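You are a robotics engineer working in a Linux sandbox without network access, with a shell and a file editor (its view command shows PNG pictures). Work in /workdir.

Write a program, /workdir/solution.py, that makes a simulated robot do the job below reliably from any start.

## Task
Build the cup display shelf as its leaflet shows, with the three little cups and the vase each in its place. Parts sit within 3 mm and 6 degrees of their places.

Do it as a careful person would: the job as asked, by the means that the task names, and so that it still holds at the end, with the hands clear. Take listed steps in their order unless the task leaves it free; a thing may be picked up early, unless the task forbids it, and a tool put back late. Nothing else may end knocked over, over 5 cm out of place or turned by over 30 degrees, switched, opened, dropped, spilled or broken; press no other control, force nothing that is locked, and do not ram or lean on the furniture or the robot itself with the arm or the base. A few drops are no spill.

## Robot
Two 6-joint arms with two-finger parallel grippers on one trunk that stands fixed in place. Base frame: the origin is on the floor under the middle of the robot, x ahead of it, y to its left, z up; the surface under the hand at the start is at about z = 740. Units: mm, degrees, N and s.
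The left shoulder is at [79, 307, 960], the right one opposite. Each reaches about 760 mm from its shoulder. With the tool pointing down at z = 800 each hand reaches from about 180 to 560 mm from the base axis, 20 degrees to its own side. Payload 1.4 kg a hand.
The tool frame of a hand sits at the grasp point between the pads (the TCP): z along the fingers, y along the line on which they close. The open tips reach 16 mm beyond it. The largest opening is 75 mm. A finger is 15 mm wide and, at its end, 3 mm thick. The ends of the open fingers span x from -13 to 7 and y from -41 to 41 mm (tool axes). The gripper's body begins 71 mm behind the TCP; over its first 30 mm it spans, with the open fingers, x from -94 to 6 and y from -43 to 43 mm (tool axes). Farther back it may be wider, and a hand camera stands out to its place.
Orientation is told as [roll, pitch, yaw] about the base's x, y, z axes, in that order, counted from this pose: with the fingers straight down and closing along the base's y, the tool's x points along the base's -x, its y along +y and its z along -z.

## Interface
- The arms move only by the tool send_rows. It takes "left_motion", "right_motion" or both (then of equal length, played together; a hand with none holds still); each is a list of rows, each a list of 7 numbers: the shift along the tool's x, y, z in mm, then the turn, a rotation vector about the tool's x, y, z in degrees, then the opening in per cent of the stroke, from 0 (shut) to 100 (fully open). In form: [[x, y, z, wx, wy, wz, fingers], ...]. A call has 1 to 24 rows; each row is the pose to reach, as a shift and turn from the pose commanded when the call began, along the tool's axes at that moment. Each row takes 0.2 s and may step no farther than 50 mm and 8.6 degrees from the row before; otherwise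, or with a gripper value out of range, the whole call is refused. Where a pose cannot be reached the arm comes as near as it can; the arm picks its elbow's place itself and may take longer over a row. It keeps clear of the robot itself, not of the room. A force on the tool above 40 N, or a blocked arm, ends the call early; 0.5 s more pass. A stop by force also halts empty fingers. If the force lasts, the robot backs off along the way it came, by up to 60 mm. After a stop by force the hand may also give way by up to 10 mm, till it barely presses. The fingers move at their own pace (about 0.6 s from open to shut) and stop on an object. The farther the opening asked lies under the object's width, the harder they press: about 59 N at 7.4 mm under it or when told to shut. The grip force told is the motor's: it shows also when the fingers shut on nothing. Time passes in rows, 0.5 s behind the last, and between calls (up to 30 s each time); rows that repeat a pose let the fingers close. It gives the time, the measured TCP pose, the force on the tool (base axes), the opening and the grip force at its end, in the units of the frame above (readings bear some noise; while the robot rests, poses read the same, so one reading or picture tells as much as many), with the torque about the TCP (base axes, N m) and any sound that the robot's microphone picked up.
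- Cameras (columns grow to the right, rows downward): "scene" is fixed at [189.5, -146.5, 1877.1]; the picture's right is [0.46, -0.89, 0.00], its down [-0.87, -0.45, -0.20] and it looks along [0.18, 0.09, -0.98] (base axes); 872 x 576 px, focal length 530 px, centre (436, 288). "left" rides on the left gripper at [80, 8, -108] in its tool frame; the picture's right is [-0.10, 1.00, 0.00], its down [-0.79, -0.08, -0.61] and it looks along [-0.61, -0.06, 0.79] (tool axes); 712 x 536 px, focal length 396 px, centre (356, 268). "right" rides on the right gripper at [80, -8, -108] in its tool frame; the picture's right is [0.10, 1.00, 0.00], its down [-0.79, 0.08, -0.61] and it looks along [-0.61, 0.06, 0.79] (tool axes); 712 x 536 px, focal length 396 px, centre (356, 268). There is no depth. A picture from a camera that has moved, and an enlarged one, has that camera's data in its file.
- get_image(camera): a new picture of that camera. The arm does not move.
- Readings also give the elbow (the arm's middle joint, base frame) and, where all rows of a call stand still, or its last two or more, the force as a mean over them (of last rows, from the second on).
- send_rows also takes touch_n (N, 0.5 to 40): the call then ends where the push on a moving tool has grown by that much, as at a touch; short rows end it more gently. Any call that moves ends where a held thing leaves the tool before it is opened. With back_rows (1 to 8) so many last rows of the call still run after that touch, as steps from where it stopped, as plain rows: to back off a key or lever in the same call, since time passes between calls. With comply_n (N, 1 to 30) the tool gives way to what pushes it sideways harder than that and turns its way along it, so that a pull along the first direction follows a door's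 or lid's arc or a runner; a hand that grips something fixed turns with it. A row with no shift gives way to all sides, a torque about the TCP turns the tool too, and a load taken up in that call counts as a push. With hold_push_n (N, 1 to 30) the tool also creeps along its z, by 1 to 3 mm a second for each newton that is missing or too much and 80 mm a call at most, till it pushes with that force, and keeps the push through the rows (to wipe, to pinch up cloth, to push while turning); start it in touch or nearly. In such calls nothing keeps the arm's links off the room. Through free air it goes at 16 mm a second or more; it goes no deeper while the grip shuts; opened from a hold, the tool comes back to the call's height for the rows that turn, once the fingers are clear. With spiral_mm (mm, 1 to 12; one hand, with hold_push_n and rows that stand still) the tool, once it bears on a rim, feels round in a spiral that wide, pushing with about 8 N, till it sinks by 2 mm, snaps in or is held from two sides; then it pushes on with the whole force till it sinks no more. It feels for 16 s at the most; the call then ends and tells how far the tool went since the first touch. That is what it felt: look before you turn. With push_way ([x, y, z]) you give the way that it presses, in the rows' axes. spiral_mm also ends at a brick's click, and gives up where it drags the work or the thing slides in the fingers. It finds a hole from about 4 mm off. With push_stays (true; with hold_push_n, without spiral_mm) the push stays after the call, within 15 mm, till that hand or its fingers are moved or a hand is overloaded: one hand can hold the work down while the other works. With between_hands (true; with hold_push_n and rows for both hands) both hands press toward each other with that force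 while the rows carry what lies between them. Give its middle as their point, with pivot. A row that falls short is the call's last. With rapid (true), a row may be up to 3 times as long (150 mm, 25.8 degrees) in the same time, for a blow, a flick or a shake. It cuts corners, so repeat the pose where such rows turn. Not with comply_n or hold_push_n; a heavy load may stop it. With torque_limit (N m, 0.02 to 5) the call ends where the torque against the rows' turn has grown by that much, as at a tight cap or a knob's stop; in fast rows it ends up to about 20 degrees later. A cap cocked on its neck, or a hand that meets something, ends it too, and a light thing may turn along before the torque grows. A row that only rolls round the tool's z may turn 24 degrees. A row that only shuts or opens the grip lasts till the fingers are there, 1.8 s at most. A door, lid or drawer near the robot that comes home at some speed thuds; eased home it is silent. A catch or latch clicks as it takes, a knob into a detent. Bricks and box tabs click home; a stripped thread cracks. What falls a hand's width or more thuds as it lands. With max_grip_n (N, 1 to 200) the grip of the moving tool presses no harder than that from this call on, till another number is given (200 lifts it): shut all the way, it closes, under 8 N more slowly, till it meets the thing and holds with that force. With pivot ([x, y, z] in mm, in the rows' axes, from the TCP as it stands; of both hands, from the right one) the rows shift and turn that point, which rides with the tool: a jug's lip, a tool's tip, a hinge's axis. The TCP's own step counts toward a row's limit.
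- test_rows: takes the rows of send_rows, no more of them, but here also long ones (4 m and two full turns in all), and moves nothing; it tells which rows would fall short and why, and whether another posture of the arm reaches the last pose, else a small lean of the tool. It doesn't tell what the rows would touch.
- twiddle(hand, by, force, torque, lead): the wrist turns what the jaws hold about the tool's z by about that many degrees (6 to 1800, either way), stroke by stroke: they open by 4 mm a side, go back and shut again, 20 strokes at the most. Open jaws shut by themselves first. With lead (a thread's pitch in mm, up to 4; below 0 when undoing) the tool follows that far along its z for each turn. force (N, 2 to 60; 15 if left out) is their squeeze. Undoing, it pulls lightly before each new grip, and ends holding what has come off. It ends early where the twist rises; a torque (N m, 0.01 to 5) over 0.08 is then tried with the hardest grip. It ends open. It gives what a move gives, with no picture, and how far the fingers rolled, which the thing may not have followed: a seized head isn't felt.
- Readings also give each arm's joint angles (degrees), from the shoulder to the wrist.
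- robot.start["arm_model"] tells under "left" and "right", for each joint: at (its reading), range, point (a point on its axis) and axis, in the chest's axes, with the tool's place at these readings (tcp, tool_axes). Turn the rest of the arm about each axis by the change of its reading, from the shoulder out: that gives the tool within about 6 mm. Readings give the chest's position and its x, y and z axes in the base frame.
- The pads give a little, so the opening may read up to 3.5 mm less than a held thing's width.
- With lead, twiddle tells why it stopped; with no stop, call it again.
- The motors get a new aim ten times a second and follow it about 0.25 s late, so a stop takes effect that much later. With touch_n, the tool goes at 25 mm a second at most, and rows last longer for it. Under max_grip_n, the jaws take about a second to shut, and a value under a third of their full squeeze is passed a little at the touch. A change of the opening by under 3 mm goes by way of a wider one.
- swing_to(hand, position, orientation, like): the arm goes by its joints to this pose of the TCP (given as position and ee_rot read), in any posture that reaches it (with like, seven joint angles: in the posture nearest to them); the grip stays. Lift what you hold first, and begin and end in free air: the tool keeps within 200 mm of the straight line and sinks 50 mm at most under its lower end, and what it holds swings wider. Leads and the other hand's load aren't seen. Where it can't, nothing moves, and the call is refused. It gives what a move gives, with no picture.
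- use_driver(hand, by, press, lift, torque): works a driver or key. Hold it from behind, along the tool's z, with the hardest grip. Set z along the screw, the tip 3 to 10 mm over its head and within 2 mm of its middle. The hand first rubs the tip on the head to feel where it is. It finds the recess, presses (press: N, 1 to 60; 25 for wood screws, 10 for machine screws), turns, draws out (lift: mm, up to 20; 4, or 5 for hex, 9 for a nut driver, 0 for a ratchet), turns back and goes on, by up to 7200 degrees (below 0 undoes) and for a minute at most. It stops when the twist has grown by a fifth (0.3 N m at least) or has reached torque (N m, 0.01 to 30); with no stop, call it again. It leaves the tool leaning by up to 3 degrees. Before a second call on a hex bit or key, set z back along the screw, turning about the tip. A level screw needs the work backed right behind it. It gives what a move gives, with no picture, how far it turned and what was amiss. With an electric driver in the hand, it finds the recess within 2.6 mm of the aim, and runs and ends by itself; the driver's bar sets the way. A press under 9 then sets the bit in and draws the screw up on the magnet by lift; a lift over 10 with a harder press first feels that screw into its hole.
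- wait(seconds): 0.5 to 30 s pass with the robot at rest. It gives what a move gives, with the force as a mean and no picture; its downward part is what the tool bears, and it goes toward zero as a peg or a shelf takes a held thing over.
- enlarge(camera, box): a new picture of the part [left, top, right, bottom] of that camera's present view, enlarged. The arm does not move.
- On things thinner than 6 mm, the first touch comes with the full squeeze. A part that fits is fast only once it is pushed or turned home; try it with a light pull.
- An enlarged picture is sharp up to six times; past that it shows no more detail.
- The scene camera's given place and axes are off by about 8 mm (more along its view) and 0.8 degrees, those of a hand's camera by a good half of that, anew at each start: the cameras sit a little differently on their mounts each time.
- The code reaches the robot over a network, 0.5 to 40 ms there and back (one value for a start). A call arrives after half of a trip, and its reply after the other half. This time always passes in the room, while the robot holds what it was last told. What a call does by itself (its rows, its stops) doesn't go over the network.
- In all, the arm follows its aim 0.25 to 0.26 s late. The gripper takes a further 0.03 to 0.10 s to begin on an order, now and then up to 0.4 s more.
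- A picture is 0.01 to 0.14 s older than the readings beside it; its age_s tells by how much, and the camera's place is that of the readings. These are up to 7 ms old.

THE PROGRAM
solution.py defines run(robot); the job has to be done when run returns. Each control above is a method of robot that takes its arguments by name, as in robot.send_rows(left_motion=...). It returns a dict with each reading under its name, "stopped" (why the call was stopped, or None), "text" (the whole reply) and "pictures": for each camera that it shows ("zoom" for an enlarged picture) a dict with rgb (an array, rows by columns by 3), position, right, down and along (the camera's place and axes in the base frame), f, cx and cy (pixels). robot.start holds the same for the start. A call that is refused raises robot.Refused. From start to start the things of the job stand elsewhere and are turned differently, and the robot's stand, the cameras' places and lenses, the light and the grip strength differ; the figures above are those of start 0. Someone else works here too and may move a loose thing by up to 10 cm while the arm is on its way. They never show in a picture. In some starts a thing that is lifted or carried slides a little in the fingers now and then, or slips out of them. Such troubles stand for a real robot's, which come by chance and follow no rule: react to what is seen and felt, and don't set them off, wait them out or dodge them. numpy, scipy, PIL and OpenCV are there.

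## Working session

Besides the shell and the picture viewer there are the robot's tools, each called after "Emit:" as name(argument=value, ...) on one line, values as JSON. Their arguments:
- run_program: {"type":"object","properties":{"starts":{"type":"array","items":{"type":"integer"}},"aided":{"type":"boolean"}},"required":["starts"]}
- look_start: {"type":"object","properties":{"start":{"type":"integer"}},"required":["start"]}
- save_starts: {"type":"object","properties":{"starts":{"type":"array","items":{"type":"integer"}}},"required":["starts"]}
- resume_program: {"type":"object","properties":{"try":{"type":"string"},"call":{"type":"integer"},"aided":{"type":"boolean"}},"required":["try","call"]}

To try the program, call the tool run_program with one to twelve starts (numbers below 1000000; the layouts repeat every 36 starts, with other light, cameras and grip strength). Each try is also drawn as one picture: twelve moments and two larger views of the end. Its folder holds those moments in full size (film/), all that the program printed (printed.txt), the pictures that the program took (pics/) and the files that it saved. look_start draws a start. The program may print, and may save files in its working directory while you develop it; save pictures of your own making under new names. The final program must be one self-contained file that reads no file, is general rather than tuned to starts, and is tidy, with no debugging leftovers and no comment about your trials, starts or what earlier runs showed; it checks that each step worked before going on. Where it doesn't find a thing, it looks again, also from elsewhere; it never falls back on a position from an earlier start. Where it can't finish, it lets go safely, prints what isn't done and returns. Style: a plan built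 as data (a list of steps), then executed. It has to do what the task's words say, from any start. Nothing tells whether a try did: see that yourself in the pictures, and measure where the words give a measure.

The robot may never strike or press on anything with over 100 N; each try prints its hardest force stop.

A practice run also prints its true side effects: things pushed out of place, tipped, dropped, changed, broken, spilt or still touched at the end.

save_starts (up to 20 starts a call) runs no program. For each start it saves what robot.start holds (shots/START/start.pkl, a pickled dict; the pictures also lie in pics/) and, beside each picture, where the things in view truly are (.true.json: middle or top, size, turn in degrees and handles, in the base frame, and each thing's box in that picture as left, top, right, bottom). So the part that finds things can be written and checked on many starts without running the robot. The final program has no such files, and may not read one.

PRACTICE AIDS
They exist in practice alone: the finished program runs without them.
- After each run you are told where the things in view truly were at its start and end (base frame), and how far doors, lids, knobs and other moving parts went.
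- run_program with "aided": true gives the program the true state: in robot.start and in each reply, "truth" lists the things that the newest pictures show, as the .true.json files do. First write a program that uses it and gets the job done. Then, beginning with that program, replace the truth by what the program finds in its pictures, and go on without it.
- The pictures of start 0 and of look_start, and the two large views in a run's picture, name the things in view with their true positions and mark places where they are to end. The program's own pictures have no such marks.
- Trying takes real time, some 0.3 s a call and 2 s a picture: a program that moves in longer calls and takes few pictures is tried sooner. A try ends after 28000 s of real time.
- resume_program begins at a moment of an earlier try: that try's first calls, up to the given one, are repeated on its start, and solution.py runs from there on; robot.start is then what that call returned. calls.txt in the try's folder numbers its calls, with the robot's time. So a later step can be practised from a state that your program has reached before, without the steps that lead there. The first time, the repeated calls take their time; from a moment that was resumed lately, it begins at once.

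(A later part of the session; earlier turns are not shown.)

```bash
cd /workdir && ls runs/027_start34 | head -50; grep -n "REPLY" runs/027_start34/log.txt | cut -c1-400 | head -20
```

```text
calls.txt
film
film.png
log.txt
looks
moves.txt
pics
printed.txt
snap_134.pkl
snap_167.pkl
snap_196.pkl
snap_24.pkl
snap_247.pkl
snap_278.pkl
snap_285.pkl
snap_289.pkl
snap_293.pkl
snap_297.pkl
snap_301.pkl
snap_305.pkl
snap_309.pkl
snap_313.pkl
snap_317.pkl
snap_321.pkl
snap_325.pkl
snap_331.pkl
snap_53.pkl
snap_80.pkl
solution.py
288:[1363 c284 t698] REPLY send_rows None left hand out of reach, approached as far as the arm can: row 1 (row 1: the arm would meet the robot's body; short by 7.0 mm and 1.0 degrees)
289:[1364 c285 t699] REPLY swing_to None 
295:[1369 c288 t702] REPLY send_rows None left hand out of reach, approached as far as the arm can: row 1 (row 1: the arm would meet the robot's body; short by 9.0 mm and 1.0 degrees)
296:[1370 c289 t703] REPLY swing_to None 
302:[1375 c293 t706] REPLY swing_to None 
308:[1380 c296 t710] REPLY send_rows None left hand out of reach, approached as far as the arm can: row 1 (row 1: the arm would meet the robot's body; short by 6.0 mm and 1.0 degrees)
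309:[1381 c297 t710] REPLY swing_to None 
315:[1386 c300 t713] REPLY send_rows None left hand out of reach, approached as far as the arm can: row 1 (row 1: the arm would meet the robot's body; short by 4.0 mm and 0.0 degrees)
316:[1387 c301 t714] REPLY swing_to None 
322:[1392 c305 t718] REPLY swing_to None 
328:[1397 c309 t721] REPLY swing_to None 
334:[1402 c313 t725] REPLY swing_to None 
340:[1407 c316 t729] REPLY send_rows None left hand out of reach, approached as far as the arm can: row 5 (row 5: the arm would meet the robot's body; short by 9.0 mm and 0.0 degrees)
341:[1408 c317 t730] REPLY swing_to None 
347:[1413 c320 t733] REPLY send_rows None left hand out of reach, approached as far as the arm can: row 2 (row 2: the arm would meet the robot's body; short by 5.0 mm and 0.0 degrees)
348:[1414 c321 t734] REPLY swing_to None 
354:[1419 c325 t737] REPLY swing_to None 
360:[1425 c329 t741] REPLY swing_to None 
```

```bash
cd /workdir && sed -n 270,345p runs/027_start34/log.txt | cut -c1-260; cat runs/027_start34/printed.txt | tail -20
```

```text
[1325 c269 t668]    travel l x2 way 464 err [ 0.3 -0.4  0.6] 0.3deg dq [-0.03 -0.02 -0.08 -0.05 -0.07 -0.15] F [0.1, 0.0, -0.7] w75.0
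[1325 c269 t668] WATCH 1.06 far 399
[1326 c270 t668] look 80 left 12 good vase5(0.83 n30 d1.1)
[1329 c271 t668] look 81 right 12 good vase5(0.57 n75 d0.9)
[1329 c271 t668]    vague 0.36
[1332 c272 t671]    slide r x1 free way 5 err [-0.4 -0.2 -0.2] 0.2deg dq [-0.02 -0.09  0.16 -0.13  0.08 -0.1 ] F [-0.6, -0.1, -1.4] w20.0
[1334 c273 t671] look 82 left 12 good vase5(0.96 n28 d1.2)
[1338 c274 t671] look 83 right 12 good vase5(0.49 n73 d0.7)
[1338 c274 t671]    vague 0.32
[1340 c275 t673]    jaws 42 w41.9 N 0.1
[1343 c276 t678]    slide r x1 free way 60 err [0.2 0.1 1. ] 0.3deg dq [ 0.   -0.29  0.17 -0.2  -0.02  0.05] F [-1.9, -1.5, -0.5] w41.9
[1344 c277 t678] look 84 right 12 good vase5(0.65 n79 d0.5)
[1346 c278 t678] look 85 left 12 good vase5(0.79 n61 d0.1)
[1346 c278 t678] ===== four-slot board snapshot at call 278
[1346 c278 t678] TRANSFER four2 left w56 depth 15 tilt 10>10 [236. -47. 740.] -> [376. -15. 817.] GOAL q [-66.  43.   6. -58.  -3. -15.] [-48.  47. -20. -34.  -6. -35.]
[1356 c281 t692]    travel r x3 way 448 err [-0.5  0.6  2.3] 0.7deg dq [ 0.02 -0.64  0.03 -0.07 -0.03  0.14] F [0.4, -1.0, 0.9] w41.9
[1360 c282 t697]    travel l x1 way 173 err [-0.3 -1.7  1.4] 0.1deg dq [-0.1   0.05 -0.44  0.29 -0.09  0.06] F [1.2, -1.5, 0.2] w75.0
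[1362 c283 t697] look 86 left 7 good four2(0.97 n355 d0.0)
[1363 c284 t698] REPLY send_rows None left hand out of reach, approached as far as the arm can: row 1 (row 1: the arm would meet the robot's body; short by 7.0 mm and 1.0 degrees)
[1364 c285 t699] REPLY swing_to None 
[1364 c285 t699] SAID four-slot board: the arm falls short
[1364 c285 t699] ===== four-slot board snapshot at call 285
[1364 c285 t699] TRANSFER four2 left w56 depth 15 tilt 10>10 [236. -47. 740.] -> [376. -15. 817.] GOAL q [-66.  43.   6. -58.  -3. -15.] [-48.  47. -20. -34.  -6. -35.]
[1366 c286 t701]    travel l x1 way 3 err [-0.5  0.1 -0.3] 0.2deg dq [ 0.   -0.07  0.19 -0.17 -0.09  0.16] F [-0.2, 1.5, -0.4] w75.0
[1368 c287 t701] look 87 left 6 good four2(0.98 n370 d0.0)
[1369 c288 t702] REPLY send_rows None left hand out of reach, approached as far as the arm can: row 1 (row 1: the arm would meet the robot's body; short by 9.0 mm and 1.0 degrees)
[1370 c289 t703] REPLY swing_to None 
[1370 c289 t703] SAID four-slot board: the arm falls short
[1370 c289 t703] ===== four-slot board snapshot at call 289
[1371 c289 t703] TRANSFER four2 left w56 depth 15 tilt 10>10 [236. -47. 740.] -> [376. -15. 817.] GOAL q [-66.  43.   6. -58.  -3. -15.] [-48.  47. -20. -34.  -6. -35.]
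[1372 c290 t705]    travel l x1 way 2 err [-1.1 -0.6  0.9] 0.1deg dq [-0.12 -0.06 -0.15  0.23 -0.11  0.16] F [0.0, -1.6, -0.7] w75.0
[1374 c291 t705] look 88 left 6 good four2(0.98 n364 d0.0)
[1375 c293 t706] REPLY swing_to None 
[1375 c293 t706] SAID four-slot board: the arm falls short
[1376 c293 t706] ===== four-slot board snapshot at call 293
[1376 c293 t706] TRANSFER four2 left w56 depth 15 tilt 10>10 [236. -47. 740.] -> [376. -15. 817.] GOAL q [-66.  43.   6. -58.  -3. -15.] [-48.  47. -20. -34.  -6. -35.]
[1377 c294 t708]    travel l x1 way 2 err [-0.3 -0.   0.1] 0.2deg dq [ 0.02 -0.02  0.01  0.01 -0.09  0.15] F [-0.3, 0.2, -0.8] w75.0
[1379 c295 t708] look 89 left 6 good four2(0.97 n367 d0.0)
[1380 c296 t710] REPLY send_rows None left hand out of reach, approached as far as the arm can: row 1 (row 1: the arm would meet the robot's body; short by 6.0 mm and 1.0 degrees)
[1381 c297 t710] REPLY swing_to None 
[1381 c297 t710] SAID four-slot board: the arm falls short
[1381 c297 t710] ===== four-slot board snapshot at call 297
[1382 c297 t710] TRANSFER four2 left w56 depth 15 tilt 10>10 [236. -47. 740.] -> [376. -15. 817.] GOAL q [-65.  43.   6. -58.  -3. -15.] [-48.  47. -20. -34.  -6. -35.]
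[1383 c298 t712]    travel l x1 way 2 err [-0.7 -0.7 -0. ] 0.2deg dq [-0.08 -0.01  0.01 -0.09 -0.11  0.15] F [-0.9, -0.3, -1.2] w75.0
[1385 c299 t712] look 90 left 6 good four2(0.97 n368 d0.0)
[1386 c300 t713] REPLY send_rows None left hand out of reach, approached as far as the arm can: row 1 (row 1: the arm would meet the robot's body; short by 4.0 mm and 0.0 degrees)
[1387 c301 t714] REPLY swing_to None 
[1387 c301 t714] SAID four-slot board: the arm falls short
[1387 c301 t714] ===== four-slot board snapshot at call 301
[1387 c301 t714] TRANSFER four2 left w56 depth 15 tilt 10>10 [236. -47. 740.] -> [376. -15. 817.] GOAL q [-65.  43.   6. -58.  -3. -15.] [-48.  47. -20. -34.  -6. -35.]
[1389 c302 t716]    travel l x1 way 2 err [-0.6 -0.4  0.1] 0.1deg dq [-0.05 -0.03  0.03 -0.05 -0.1   0.14] F [0.2, 0.1, -0.9] w75.0
[1390 c303 t716] look 91 left 6 good four2(0.97 n368 d0.0)
[1392 c305 t718] REPLY swing_to None 
[1392 c305 t718] SAID four-slot board: the arm falls short
[1392 c305 t718] ===== four-slot board snapshot at call 305
[1392 c305 t718] TRANSFER four2 left w56 depth 15 tilt 10>10 [236. -47. 740.] -> [376. -15. 817.] GOAL q [-65.  43.   6. -58.  -3. -15.] [-48.  47. -20. -34.  -6. -35.]
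[1394 c306 t720]    travel l x1 way 2 err [0.3 0.1 0.1] 0.2deg dq [-0.01 -0.04  0.04 -0.05  0.19  0.18] F [-0.5, 0.5, -0.9] w75.0
[1396 c307 t720] look 92 left 6 good four2(0.97 n370 d0.0)
[1397 c309 t721] REPLY swing_to None 
[1397 c309 t721] SAID four-slot board: the arm falls short
[1397 c309 t721] ===== four-slot board snapshot at call 309
[1398 c309 t721] TRANSFER four2 left w56 depth 15 tilt 10>10 [236. -47. 740.] -> [376. -15. 817.] GOAL q [-65.  43.   6. -58.  -3. -15.] [-48.  47. -20. -34.  -6. -35.]
[1399 c310 t723]    travel l x1 way 1 err [0.1 0.9 0. ] 0.3deg dq [ 0.01  0.01 -0.    0.17  0.18  0.13] F [-1.0, 0.5, -0.3] w75.0
[1401 c311 t723] look 93 left 6 good four2(0.97 n373 d0.0)
[1402 c313 t725] REPLY swing_to None 
[1402 c313 t725] SAID four-slot board: the arm falls short
[1402 c313 t725] ===== four-slot board snapshot at call 313
[1402 c313 t725] TRANSFER four2 left w56 depth 15 tilt 10>10 [236. -47. 740.] -> [376. -15. 817.] GOAL q [-65.  43.   6. -58.  -3. -15.] [-48.  47. -20. -34.  -6. -35.]
[1404 c314 t727]    travel l x1 way 1 err [ 0.6 -2.3  1.4] 0.4deg dq [ 0.03  0.01 -0.39  0.02 -0.15  0.21] F [-0.5, 0.5, -0.6] w75.0
[1406 c315 t727] look 94 left 7 good four2(0.97 n352 d0.0)
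[1407 c316 t729] REPLY send_rows None left hand out of reach, approached as far as the arm can: row 5 (row 5: the arm would meet the robot's body; short by 9.0 mm and 0.0 degrees)
[1408 c317 t730] REPLY swing_to None 
[1408 c317 t730] SAID four-slot board: the arm falls short
[1408 c317 t730] ===== four-slot board snapshot at call 317
[1409 c317 t730] TRANSFER four2 left w56 depth 15 tilt 10>10 [236. -47. 740.] -> [376. -15. 817.] GOAL q [-65.  43.   6. -58.  -3. -15.] [-48.  47. -20. -34.  -6. -35.]
[1411 c318 t732]    travel l x1 way 10 err [ 1.2 -1.5  2.3] 0.7deg dq [ 0.08 -0.39  0.07 -0.33  0.02  0.16] F [-0.5, 1.2, 0.0] w75.0
four-slot board: the arm falls short
four-slot board: the arm falls short
four-slot board: the arm falls short
four-slot board: the arm falls short
four-slot board: the arm falls short
four-slot board: the arm falls short
four-slot board: the arm falls short
four-slot board: the arm falls short
four-slot board: the arm falls short
four-slot board: the arm falls short
four-slot board: the arm falls short
four-slot board: the arm falls short
Not done: four-slot board, blue cup, tall left upright, second middle upright, three-slot board, top upright, top board, white cup, left crest, right crest
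```

View /workdir/runs/027_start34/film.png

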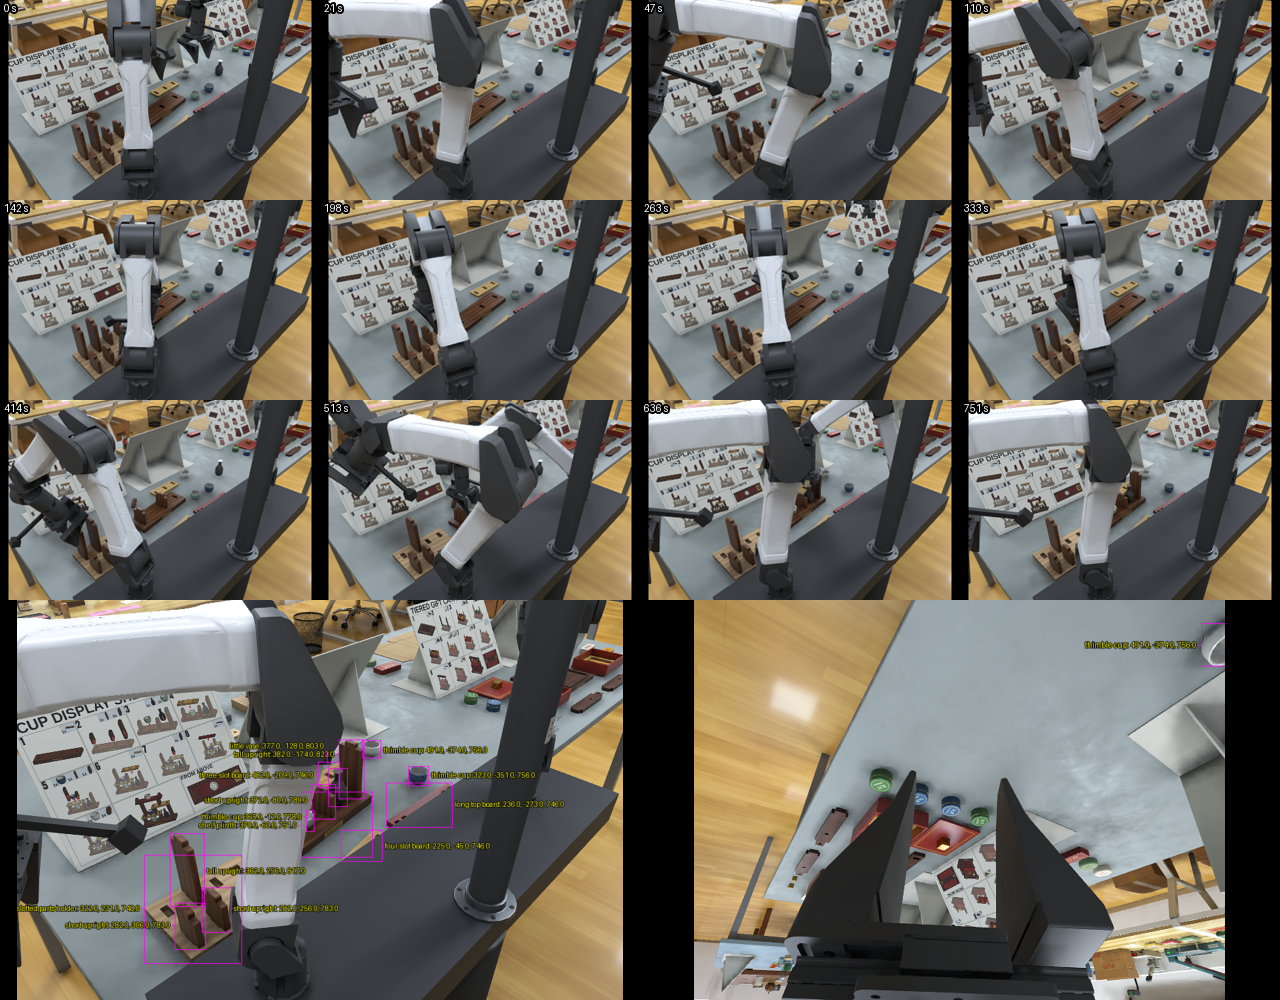

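```bash
cd /workdir && grep -l "meet the robot\|would meet" runs/*/log.txt | head -30; grep -h "out of reach" runs/*/log.txt | sed -E 's/.*\((row [0-9]+: )?//; s/short by.*//' | sort | uniq -c
```

```text
runs/015_start0/log.txt
runs/023_start74/log.txt
runs/027_start34/log.txt
      3 1 is at the shoulder); 
      1 [1756 c473 t1036] SAID white cup: out of reach
      1 [2488 c713 t1583] SAID right crest: out of reach
      1 the arm can't take that pose from this posture; 
      9 the arm would meet the robot's body; 
```

```bash
cd /workdir && cat src/e_*.py
```

```text
class Hand:
    """An arm with its gripper and camera, and the errors between its readings and its true pose."""

    def __init__(self, name, belief):
        self.name, self.side = name, SIDES[name]
        self.base = belief.add(np.eye(4), [9, 7, 5, 0.8, 0.9, 0])
        self.offsets = belief.add(np.zeros(6), [2] * 6)
        self.sag = belief.add([0, 0.2, 0, 0.8, 0.2, 0], [0, 0.5, 0.6, 0.6, 0.4, 0])
        self.drift = belief.add(np.zeros(6), DRIFT)
        self.flange = belief.add(shift(2, 0, -1.5), [1.5, 1, 1.5, 0.4, 0.4, 0.7])
        self.mount = belief.add(MOUNTS[name], [5, 4, 6, 0.4, 0.4, 0.4])
        self.grip = belief.add(shift(*PAD), np.zeros(6))
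        self.shoulder = shift(60, 300 * self.side, 960)
        self.parking = np.array([60.0 * self.side, -10, 10, -15, 0, 0])
        self.q = self.width = self.part = self.grasp = self.hold = None

    def read(self, reply):
        T = shift(*reply[self.name + '_position'])
        T[:3, :3] = Rotation.from_euler('xyz', reply[self.name + '_ee_rot'], degrees=True).as_matrix()
        q = joint_angles(self.side, T @ DOWN)
        told = np.delete(reply[self.name + '_joint angles'], 2) - np.array([0, 0, 90, 90, 90, 0])
        told *= (-self.side, 1, 1, 1, self.side, self.side)
        q += np.linalg.lstsq(np.r_[jacobian(self.side, q), np.eye(6)], np.r_[np.zeros(6), told - q], rcond=None)[0]
        if self.q is not None:
            way = np.abs(q - self.q).max()
            kept = np.exp(-way / 25)
            fresh = np.hypot(DRIFT * np.sqrt(1 - kept ** 2), PLAY * min(way / 0.3, 1))
            self.drift.restart(kept * self.drift.value, fresh, kept * self.drift.rows())
        self.q, self.width = q, reply[self.name + '_grip_width']

    @staticmethod
    def levers(q):
        """How gravity pulls on each joint."""
        a = q * DEG
        none, upper, fore = 0 * a[..., 0], a[..., 1], a[..., 1] + a[..., 2]
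        return np.stack([none, np.sin(upper), np.cos(fore), -np.sin(fore + a[..., 3]), -np.sin(a[..., 4]), none], -1)

    def true_angles(self, q):
        return q + self.offsets.value + self.drift.value + self.sag.value * self.levers(q)

    def stand(self):
        return self.shoulder @ self.base.value @ inv(self.shoulder)

    def pose(self, q=None):
        """The true pose of the tool at these readings."""
        return self.stand() @ tool_pose(self.side, self.true_angles(self.q if q is None else q)) @ self.flange.value

    def readings(self, T):
        """The joint readings at which the tool truly has these poses."""
        a = joint_angles(self.side, inv(self.stand()) @ T @ inv(self.flange.value))
        q = 2 * a - self.true_angles(a)
        return q + a - self.true_angles(q)

    def balls(self, q=None):
        out = arm_balls(self.side, self.true_angles(self.q if q is None else q))
        out[..., :3] = moved(self.stand(), out[..., :3])
        return out

    def tool(self):
        a = self.true_angles(self.q)
        rows = self.offsets.rows() + self.drift.rows() + self.levers(self.q)[:, None] * self.sag.rows()
        arm = inv(self.shoulder) @ tool_pose(self.side, a), jacobian(self.side, a) @ rows
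        return composed(composed((self.shoulder @ self.base.value, self.base.rows()), arm), self.flange.estimate())

    def camera(self):
        return composed(self.tool(), self.mount.estimate())

    def carried(self):
        """The pose of the held part in the tool's frame."""
        return self.grip.value @ self.hold


class Part:
    """A part of the kit.

    confirmed: a picture has shown it since it was last in question; missed_at: where it went missing;
    haunts: the supports, and the places on them, that it last came from and was bound for.
    """

    def __init__(self, name, shape, belief):
        self.name, self.shape = name, shape
        self.guess = belief.add(shape.rests(False)[0], np.zeros(6))
        self.support = self.hand = self.last_fit = self.missed_at = None
        self.found = self.confirmed = self.fallen = False
        self.haunts = []
        self.tint = np.zeros(3)

    def estimate(self):
        if self.hand is None:
            return self.guess.estimate()
        held = composed(self.hand.tool(), self.hand.grip.estimate())
        return composed(held, (self.hand.hold, 0 * held[1]))

    @property
    def pose(self):
        return self.guess.value if self.hand is None else self.hand.pose() @ self.hand.carried()

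    @property
    def middle(self):
        return moved(self.pose, self.shape.centre[None])[0]


DRIFT = np.array([0.14, 0.1, 0.1, 0.1, 0.12, 0.12])
PLAY = np.array([0.08, 0.04, 0.04, 0.05, 0.05, 0.05])
# How far a part's pose may be off in each case: three shifts and three turns.
GRIPPED = [1.2, 0.5, 1.2, 0.8, 2, 0.8]
SEATED = [0.35, 0.35, 0.15, 0.15, 0.3, 0.9]
RACKED = [0.6, 0.6, 0.1, 0.3, 0.5, 2]
STOOD = [1.5, 1.5, 0.1, 0.1, 0.1, 0]
LAID = [1, 1, 0.5, 0.7, 0.7, 1.5]
RATTLE = [0.08, 0.08, 0.02, 0.03, 0.08, 0.1]
NUDGED = np.array([2.5, 2.5, 0.1, 0.1, 0.1, 0])
UNSEATED = np.array([1, 1, 2, 1.5, 2.5, 1])
TUMBLED = np.array([6, 6, 6, 8, 8, 8])
SLID = np.array([2.5, 0.3, 2.5, 0.6, 5, 0.6])
WORK_AREA = ((170, 760), (-600, 700))
WIDER_AREA = ((170, 790), (-720, 730))
LEAST_STEEPNESS = np.sin(28 * DEG)
CELL = 10
CELLS = grid(np.arange(170, 800, CELL), np.arange(-720, 740, CELL), [TABLE + 1])
CELL_COLUMNS = len(np.unique(CELLS[:, 1]))
GLAZES = {'green': (-0.09, 0.07), 'blue': (-0.1, -0.15), 'white': (0.025, 0.015)}


class Relief:
    """The heights of the table and of the parts on it."""
    CELL, ORIGIN, SIZE = 2, CELLS[0, :2], (740, 320)

    def __init__(self, parts):
        self.tops = np.full(self.SIZE, TABLE, np.float32)
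        pieces = [moved(p.pose, s.corners) for p in parts for s in p.shape.solids]
        for corners in sorted(pieces, key=lambda c: c[:, 2].max()):
            cv2.fillConvexPoly(self.tops, cv2.convexHull(self.cells(corners)), float(corners[:, 2].max()))

    def cells(self, points):
        cells = np.rint((points[..., :2] - self.ORIGIN) / self.CELL).astype(np.int32)
        return cells.clip(0, np.array(self.SIZE[::-1]) - 1)

    def heights(self, points):
        """How high each point is above what lies under it."""
        cells = self.cells(points)
        return points[..., 2] - self.tops[cells[..., 1], cells[..., 0]]


class View:
    """A picture together with the camera that took it."""

    def __init__(self, world, data, hand):
        self.world, self.hand, self.picture = world, hand, Picture(data)
        self.camera = hand.camera if hand else world.scene.estimate
        table = moved(inv(self.camera()[0]), CELLS[::7])
        table = table[self.picture.holds(table)]
        self.picture.balance(self.picture.pixels(table[~self.fixed([]).hide(np.zeros(3), table)]))

    def carries(self, part):
        return bool(part.hand) and part.hand is self.hand

    def riding(self, without):
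        """The solids that ride with the camera, in its frame."""
        if not self.hand:
            return []
        solids = [(s, T, 1.0) for s, T in gripper_solids(self.hand.width)]
        if self.hand.part and self.hand.part not in without:
            solids += [(s, self.hand.carried(), 1.0) for s in self.hand.part.shape.solids]
        return [(s, inv(self.hand.mount.value) @ T, grow) for s, T, grow in solids]

    def standing(self, without):
        """The other solids and balls that may hide something, in the room's frame."""
        solids, spheres = [(PLATFORM, np.eye(4), 5)], []
        for part in self.world.parts:
            if part.found and part not in without and not self.carries(part):
                solids += [(s, T, -0.35) for T in [part.pose] for s in part.shape.solids]
        for hand in self.world.hands:
            spheres.append(hand.balls()[:8 if hand is self.hand else None] + (0, 0, 0, 4))
            if hand is not self.hand:
                solids += [(s, tool @ T, 4) for tool in [hand.pose()] for s, T in gripper_solids(hand.width)]
        return solids, np.concatenate(spheres)

    def fixed(self, without):
        return Screens(self.riding(without))

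    def sight(self, parts):
        """A sight of these parts, as one group in the frame of the first."""
        stand = parts[0].pose
        group = [(part.shape, inv(stand) @ part.pose) for part in parts]
        return Sight(self.picture, group, stand, Screens(*self.standing(parts)), self.fixed(parts))

    def cover(self, without):
        """Which pixels show the robot or a part that is already known."""
        mask = np.zeros(self.picture.rgb.shape[:2], np.uint8)
        to_camera = inv(self.camera()[0])
        solids, spheres = self.standing(without)
        for solid, T, _ in self.riding(without) + [(s, to_camera @ T, grow) for s, T, grow in solids]:
            corners = moved(T, solid.corners)
            if corners[:, 2].max() > 10:
                corners[:, 2] = corners[:, 2].clip(10)
                cv2.fillConvexPoly(mask, cv2.convexHull(self.picture.pixels(corners).astype(np.int32)), 1)
        for centre, radius in zip(moved(to_camera, spheres[:, :3]), spheres[:, 3]):
            if centre[2] > radius:
                u, v = self.picture.pixels(centre)
                cv2.circle(mask, (int(u), int(v)), int(radius * self.picture.f / centre[2]), 1, -1)
        return cv2.dilate(mask, np.ones((5, 5), np.uint8)) > 0

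    def candidates(self, sight, rest, cover, around, relief=None):
        """A few poses on the table where the colours and the upper edges of a group fit the picture.

        With a relief, they may also be tilted, and rest on whatever lies there.
        """
        picture, to_camera = self.picture, inv(self.camera()[0])
        shape = sight.group[0][0]
        skins = [(s.colour, moved(rest @ T, s.core)) for s, T in sight.group]
        skins = [(colour, p[RANDOM.choice(len(p), max(20 // len(skins), 4))]) for colour, p in skins]
        lines = moved(rest, shape.edges if shape.profile is None else shape.outline(rest[2, :3] * 1e4))
        long = length(lines[:, 1] - lines[:, 0])
        lines = lines[RANDOM.choice(len(lines), 300, p=long / long.sum())]
        ways = unit(lines[:, 1] - lines[:, 0])
        rim = lines[:, 0] + RANDOM.random((300, 1)) * (lines[:, 1] - lines[:, 0])
        upper = (shape.distance(moved(inv(rest), rim + (0, 0, 2.5))) > 0.4) & (np.abs(ways[:, 2]) < 0.9)
        rim, ways = rim[upper][:36], ways[upper][:36]

        middle = moved(rest, shape.centre[None])[0]
        bearing = moved(rest, thinned(shape.skin[::-1], shape.radius / 2.5))

        def poses(x):
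            T = shift(x[:, 0], x[:, 1], 0) @ turn(Z, x[:, 2])
            if relief is None:
                return T
            T = T @ shift(*middle) @ turn(X, x[:, 3]) @ turn(Y, x[:, 4]) @ shift(*-middle)
            return shift(0, 0, -relief.heights(moved(T, bearing)).min(1)) @ T

        def merit(x, blur):
            T = to_camera @ poses(x)
            total = 0
            for colour, points in skins:
                local = moved(T, points)
                pixels = picture.pixels(local)
                hidden = cover[picture.cells(pixels)] | ~picture.holds(local)
                total += np.where(hidden, 0.3, picture.coloured(pixels, colour)).mean(1) / len(skins)
            local = moved(T, rim)
            pixels = picture.pixels(local)
            normals = (picture.pixels(moved(T, rim + ways)) - pixels)[..., ::-1] * (-1, 1)
            gaps = picture.gap_to_edge(pixels, normals) * local[..., 2] / picture.f
            hidden = cover[picture.cells(pixels)] | ~picture.holds(local)
            return 0.6 * total + np.where(hidden, 0.25, 1 / (1 + (gaps / blur) ** 2)).mean(1)

        area = self.world.area if around is None else [(c - 140, c + 140) for c in around[:2]]
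        spots = grid(*[np.arange(a, b, 5) for a, b in area], [middle[2]])
        spots = spots[unit(self.camera()[0][:3, 3] - spots)[:, 2] > LEAST_STEEPNESS]
        local = moved(to_camera, spots)
        pixels = picture.pixels(local)
        spots = spots[picture.holds(local) & ~cover[picture.cells(pixels)] & picture.coloured(pixels, shape.colour)]
        if len(spots) < 4:
            return []
        count = int(np.clip(len(spots) * 12, 1500, 7000))
        spots = RANDOM.normal(spots[RANDOM.choice(len(spots), count), :2], 0.15 * shape.radius)
        x = np.c_[spots, RANDOM.uniform(0, 360, count), RANDOM.laplace(0, 9, (count, 2))]
        for blur in (11, 8, 6, 4.5, 3.2, 2.2)[2 * (shape.radius < 100):]:
            x = x[np.argsort(-merit(x, blur))]
            x = x[np.sort(np.unique(np.floor(x[:, :3] / (14, 14, 45)), axis=0, return_index=True)[1])[:int(blur * 12)]]
            step, brood = 0.7 * blur * np.r_[1, 1, np.array([70, 50, 50]) / shape.radius], 40 if relief else 14
            x = np.r_[x, np.repeat(x, brood, 0) + RANDOM.normal(size=(brood * len(x), 5)) * step]
        merits, out = merit(x, 2.0), []
        while len(out) < 3 and merits.max() > 0.8:
            best = x[merits.argmax()]
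            out.append(poses(best[None])[0] @ rest)
            merits[length(x[:, :2] - best[:2]) < 0.5 * shape.radius] = 0
        return out


class World:
    """All parts, both arms and the fixed camera, kept up to date from pictures."""

    def __init__(self, start):
        self.belief = Belief()
        self.hands = [Hand(name, self.belief) for name in SIDES]
        self.read(start)
        data = start['pictures']['scene']
        camera = shift(*data['position'])
        camera[:3, :3] = Rotation.from_matrix(np.array([data['right'], data['down'], data['along']]).T).as_matrix()
        self.scene = self.belief.add(camera, [6, 6, 9, 0.6, 0.6, 0.6])
        self.parts = [Part(name, shape, self.belief) for name, shape in KIT]
        self.plinth, self.holder = self.parts[:2]
        for (x, y), shape in HOLDER_SLOTS.items():
            if shape:
                upright = next(p for p in self.parts if p.shape is shape and not p.support)
                self.rest_on(upright, self.holder, self.holder.pose @ shift(x, y, HOLDER.top), RACKED)
        self.area, self.glances = WORK_AREA, []
        self.walls, self.kit_area = [box((540, 900), (-900, 900), (TABLE, TABLE + 330))], None
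        self.failures = []

    def astray(self):
        """The parts of the shelf and of the holder where they were last seen, if these have gone missing."""
        bases = [base for base in (self.plinth, self.holder) if not base.found and base.missed_at is not None]
        return [part for base in bases for part in self.family(base)]

    @property
    def floor(self):
        """The height that the arms stay above: that of the tallest part whose place is not known."""
        tops = [moved(p.pose, p.shape.corners)[:, 2].max() for p in self.astray()]
        return max(tops + [TABLE if self.kit_area and self.holder.found else TABLE + 150])

    def read(self, reply):
        self.reply = reply
        for hand in self.hands:
            hand.read(reply)
            if hand.part and hand.width < 0.4 * hand.grasp.width:
< truncated lines 309-327 >
... def base_of(self, part):
        return self.base_of(part.support) if part.support else part

    def rest_on(self, part, support, pose, sigma):
        part.support = support
        part.guess.restart(pose, sigma, adjoint(inv(pose) @ support.pose) @ support.guess.rows() if support else None)

    def take(self, hand, part, grasp):
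        """The fingers have shut on a part: they square it between them, but leave it free to lie off along the pads."""
        pads = part.pose @ grasp.pose @ shift(*PAD)
        off = between(pads, hand.pose() @ shift(*PAD)) * (1, 0, 1, 0, 1, 0)
        hand.grip.restart(shift(*PAD), GRIPPED)
        hand.part, hand.grasp, hand.hold = part, grasp, inv(grasp.pose @ shift(*PAD) @ motion(off))
        part.haunts = []
        if part.support:
            part.haunts.append((part.support, inv(part.support.pose) @ part.pose))
            self.shake(part.support, 0.8, 0.4)
        part.hand, part.support = hand, None

    def leave(self, part, support, pose, sigma):
        hand = part.hand
        hand.part = part.hand = None
        part.confirmed = False
        self.rest_on(part, support, pose, sigma)

    def lose(self, part, fallen=True):
        if part.hand:
            self.leave(part, None, part.pose, np.zeros(6))
        for lost in self.family(part):
            lost.found = lost.confirmed = False
        part.support, part.missed_at = None, part.middle
        part.fallen |= fallen and bool(part.shape.grips)

    def shake(self, part, slide, swivel):
        """The part may have slid on the table by about so much, with all that stands on it."""
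        rows = sum(p.guess.rows().T @ adjoint(inv(p.pose) @ shift(*part.middle)) for p in self.family(part))
        self.belief.cov += (rows * np.square([slide, slide, 0, 0, 0, swivel])) @ rows.T
        for rider in self.family(part)[1:]:
            rider.guess.loosen(RATTLE)

    def study(self, view):
        """Fits every part that the picture should show, the best visible first."""
        camera = view.camera()[0]
        shown = []
        for part in self.parts:
            part.last_fit = None
            if part.found and view.picture.holds(moved(inv(camera) @ part.pose, part.shape.skin)).any():
                shown.append((len(view.sight([part]).samples(inv(camera) @ part.pose)[0]), part))
        doubtful = [part for count, part in sorted(shown, key=lambda s: -s[0]) if count >= 18]
        for _ in range(2):
            doubtful = [p for p in doubtful if not self.follow(view, p, 0.88 if view.carries(p) else p.shape.usual)]
        for part in doubtful:
            if part.found and part.last_fit and not part.last_fit.good:
                self.doubt(view, part)

    def follow(self, view, part, least, count=0):
        """Fits a part where it is believed to be; tells whether it matches so well, at so many points."""
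        def predict():
            return relative(view.camera(), part.estimate())

        pose, rows = predict()
        sight = view.sight([part])
        fit = part.last_fit = sight.fit(pose, self.belief.spread(rows))
        if fit is None or fit.match < least or fit.count < count:
            return False
        fit.good = part.confirmed = True
        self.belief.learn(predict, fit)
        if part.shape is CUP:
            wall = np.r_[ring(22.8, 24, 24), ring(21.8, 32, 24)]
            pixels = view.picture.pixels(moved(fit.pose, wall[sight.shown(fit.pose, wall)]))
            hues = view.picture.hues[view.picture.cells(pixels)][:, :2]
            part.tint += np.r_[hues.sum(0), len(hues)] * (view.picture.f / fit.pose[2, 3]) ** 2
        return True

    def suspects(self, view, part):
        """The guesses that may be off where a part fits badly: by how much, and what a better fit has to gain."""
        if part.hand:
            return [(part.hand.grip, scale * SLID, 0.08) for scale in (1, 3)]
        suspects, fit = [], part.last_fit
        if view.hand and fit.count > 150 and not any(p.last_fit and p.last_fit.good for p in self.standing()):
            suspects.append((view.hand.drift, 4 * DRIFT, 0.15))
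        if part.support and part.shape.profile is not None:
            suspects += [(part.guess, scale * NUDGED, 0.15) for scale in (1, 3)]
        elif part.support and fit.count > 120 and fit.match < 0.55:
            suspects += [(part.guess, scale * UNSEATED, 0.25) for scale in (1, 3)]
        return suspects

    def doubt(self, view, part):
        """A part does not show well where it should.  It may have been moved, or only be hard to see."""
        fit, usual = part.last_fit, part.shape.usual
        for guess, sigma, gain in self.suspects(view, part) if fit.count > 50 else ():
            before = self.belief.cov.copy()
            guess.loosen(sigma)
            if self.follow(view, part, max(fit.match + gain, usual)):
                return
            self.belief.cov = before
        loose = part.support is None and part.hand is None
        if loose and self.detect(view, part, part.middle, fit.match + 0.12):
            return
        if part.support and part.shape.tenon and fit.count > 45 and fit.match < 0.3:
            part.confirmed = False
        if not self.follow(view, part, np.clip(0.54, usual - 0.15, usual - 0.06)) and loose and fit.match < 0.45:
            unhidden = len(Sight(view.picture, [(part.shape, np.eye(4))]).samples(fit.pose)[0])
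            in_view = fit.count > max(45, 0.7 * unhidden)
            if in_view and (part.shape is CUP or view.sight([part]).colour_share(fit.pose) < 0.7):
                self.lose(part, fallen=False)

    def detect(self, view, part, around=None, least=0.0, tumbled=False):
        """Looks for a part on the table, anywhere or around a place; tells whether it was found.

        tumbled: it may also lie askew or on top of something.
        """
        family, shape = self.family(part), part.shape
        sight, cover = view.sight(family), view.cover(self.parts if tumbled else family)
        if tumbled:
            sight.around = Screens(*view.standing(self.parts))
        relief = Relief(self.standing(part)) if tumbled else None
        poses = [T for rest in shape.rests(part.fallen) for T in view.candidates(sight, rest, cover, around, relief)]
        results = []
        for pose in poses + [pose @ HALF_TURN for pose in poses if len(shape.twins) == 1]:
            sight.stand = pose
            fit = self.first_fit(view, sight, tumbled)
            if (fit and fit.match - 0.35 * max(0.85 - sight.colour_share(fit.pose), 0) > max(shape.usual + 0.04, least)
                    and self.has_room(family, view.camera()[0] @ fit.pose if tumbled else pose)
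                    and (tumbled or self.stands_free(view, sight, cover))
                    and (shape is not PLINTH or self.right_way_round(sight, fit.pose))):
                results.append((fit.match, pose, fit))
        if not results:
            return False
        _, pose, fit = max(results, key=lambda r: r[0])
        change = pose @ inv(part.pose)
        for p in family:
            p.guess.value, p.found = change @ p.guess.value, True
        if len(family) == 1:
            upright = [0, 0, *shape.wobble, 0] if pose[2, 2] > 0.9 else [0.5, 0.5, 0.5, 1, 1, 1]
            part.guess.restart(pose, TUMBLED if tumbled else upright)
        part.tint = np.zeros(3)
        self.shake(part, 40, 5 * shape.swivel(pose))
        self.belief.learn(lambda: relative(view.camera(), part.estimate()), fit)
        for p in family:
            self.follow(view, p, p.shape.usual - 0.05)
        return True

    def first_fit(self, view, sight, tumbled):
        """Fits a group at a place where it might stand; None unless most of it is in view."""
        (camera, rows), pose, shape = view.camera(), sight.stand, sight.group[0][0]
        level = adjoint(inv(pose) @ shift(*pose[:3, 3]))
        spread = level.T @ self.belief.spread(adjoint(inv(pose) @ camera) @ rows) @ level
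        spread[[0, 1, 5]] = spread[:, [0, 1, 5]] = 0
        free = TUMBLED if tumbled else [3, 3, 0, 0, 0, shape.swivel(pose)]
        spread = level @ (spread + np.diag(np.square(free))) @ level.T
        fit = sight.fit(inv(camera) @ pose, spread + np.diag(np.square([0, 0, *shape.wobble, 0])))
        if fit and fit.match > shape.usual:
            whole = Sight(view.picture, sight.group).samples(fit.pose, anywhere=True)[0]
            return fit if fit.count > np.clip(0.72 * len(whole), 24, 240) else None

    def has_room(self, family, pose):
        """Whether a part at this pose would be clear of all that is known; a fallen one may lean on a wall."""
        part = family[0]
        points = moved(pose, np.r_[part.shape.skin, [part.shape.centre]])
        outside = np.min([wall.distance(points) for wall in self.walls], 0) > -5
        if points[:, 2].min() < TABLE - 5 or self.kit_area and outside.mean() < (0.35 if part.fallen else 1):
            return False
        return all(p.shape.distance(moved(inv(p.pose), points)).min() > -5 for p in self.standing() if p not in family)

    def recall(self, view, part):
        """Looks for a lost part at the place that it came from, and at the one that it was bound for."""
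        for support, local in part.haunts:
            self.rest_on(part, support, support.pose @ local, UNSEATED if part.shape.profile is None else 2 * NUDGED)
            vacant = all(length(p.middle - part.middle) > 10 for p in self.standing())
            if support.found and vacant and self.follow(view, part, max(part.shape.usual, 0.65), count=60):
                part.found = True
                return True
            part.support = None
        return False

    @staticmethod
    def right_way_round(sight, pose):
        """Whether the plinth's middle slot, which lies off centre, is on the side where it should be."""
        if len(sight.group) > 1:
            return True
        points, picture = grid((PLINTH.slots[1], -PLINTH.slots[1]), (-5, 0, 5), [PLINTH.top]), sight.picture
        light = picture.hues[picture.cells(picture.pixels(moved(pose, points)))][:, 2]
        return sight.shown(pose, points).all() and light[:3].mean() < light[3:].mean() - 0.2

    @staticmethod
    def stands_free(view, sight, cover):
        """Whether a small thing is surrounded by table, and so is not a print or a piece of something else."""
        shape = sight.group[0][0]
        middle = moved(sight.stand, shape.centre[None])[0]
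        local = moved(inv(view.camera()[0]), ring(shape.radius + 16, TABLE, 40) + (*middle[:2], 0))
        pixels = view.picture.pixels(local[view.picture.holds(local)])
        pixels = pixels[~cover[view.picture.cells(pixels)]]
        return shape.radius > 60 or len(pixels) < 5 or view.picture.coloured(pixels, 'table').mean() > 0.4

    def detect_missing(self, view):
        failed = []
        for part in self.parts:
            if not part.found and part.support is None and (part.fallen or part.shape not in failed):
                if not (self.recall(view, part) or self.detect(view, part)
                        or part.fallen and self.detect(view, part, part.missed_at, 0.72, tumbled=True)):
                    failed.append(part.shape)

    def find_camera(self, view):
        """Learns where a hand's camera sits from the outline of the fingers."""
        mount = view.hand.mount

        def predict():
            return relative(mount.estimate(), (np.eye(4), 0 * mount.rows()))

        pose, rows = predict()
        fit = Sight(view.picture, [(Fingers(view.hand.width), np.eye(4))]).fit(pose, self.belief.spread(rows))
        if fit and fit.match > 0.75:
            self.belief.learn(predict, fit)
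        return bool(fit and fit.match > 0.75)

    def map_table(self, view):
        """Notes from where a picture was taken, which cells of the table it shows, and which of them look bare."""
        picture, local = view.picture, moved(inv(view.camera()[0]), CELLS)
        pixels = picture.pixels(local)
        cover = cv2.dilate(view.cover([]).astype(np.uint8), np.ones((13, 13), np.uint8))
        seen = picture.holds(local) & (cover[picture.cells(pixels)] == 0)
        gap = np.min([picture.gap_to_edge(pixels, np.array(n)) for n in ((1, 0), (1, 1), (0, 1), (-1, 1))], 0)
        bare = seen & picture.coloured(pixels, 'table') & (gap * local[:, 2] / picture.f > 0.6 * CELL)
        self.glances.append((view.camera()[0][:3, 3], np.array([seen, bare])))

    def table_map(self):
        """How often each cell was in view, and how often it looked bare."""
        return sum(cells.astype(int) for _, cells in self.glances)

    def find_walls(self):
        """Whatever stands behind the work area is taken as a wall that begins where the bare table ends."""
        parts = self.standing()
        if not parts:
            return
        screens = Screens([(p.shape.hull, p.pose, 12) for p in parts])
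        self.glances = [(eye, cells & ~screens.hide(eye, CELLS)) for eye, cells in self.glances]
        seen, bare = self.table_map()
        xs, ys = np.unique(CELLS[:, 0]), np.unique(CELLS[:, 1])
        farthest = max(p.middle[0] for p in parts)
        taken = ((bare < 0.5 * seen) & (CELLS[:, 0] > farthest)).reshape(len(xs), len(ys))
        front = np.where(taken.any(0), xs[taken.argmax(0)], xs[-1])
        front = maximum_filter(minimum_filter(median_filter(front, 7), 15), 11)
        self.walls = []
        for x, stretch in itertools.groupby(zip(front, ys), lambda f: max(f[0], farthest + 25)):
            ends = [y + side * CELL / 2 for _, y in stretch for side in (-1, 1)]
            corners = grid((0, 300), (ends[0], ends[-1]), (0, 310))
            self.walls.append(Solid([(x + far + 0.15 * z, y, TABLE + z) for far, y, z in corners]))
        spread = np.concatenate([moved(p.pose, p.shape.corners) for p in parts])
        self.kit_area = box(*np.array([spread.min(0), spread.max(0)]).T[:2], (0, 2 * TABLE))

    def ease_walls(self, part):
        """Walls are drawn on the safe side: takes back a little those that a part lies against; tells if any."""
        near = [wall for wall in self.walls if wall.distance(part.middle[None])[0] < 36]
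        self.walls = [Solid(wall.corners + (10, 0, 0)) if wall in near else wall for wall in self.walls]
        return bool(near)

    def cup(self, glaze):
        """The cup whose colour is most like this glaze, given that each glaze occurs once."""
        cups = [p for p in self.parts if p.shape is CUP]
        tints = np.array([p.tint[:2] / max(p.tint[2], 1e-6) for p in cups])
        order = max(itertools.permutations(GLAZES), key=lambda names: (tints * [GLAZES[n] for n in names]).sum())
        return cups[order.index(glaze)]


KIT = [('plinth', PLINTH), ('holder', HOLDER), ('four-slot board', FOUR_SLOT), ('three-slot board', THREE_SLOT),
       ('top board', TOP_BOARD), ('vase', VASE)] + [('tall upright', TALL)] * 2 + [('short upright', SHORT)] * 4 \
    + [('crest', CREST)] * 2 + [('cup', CUP)] * 3
```

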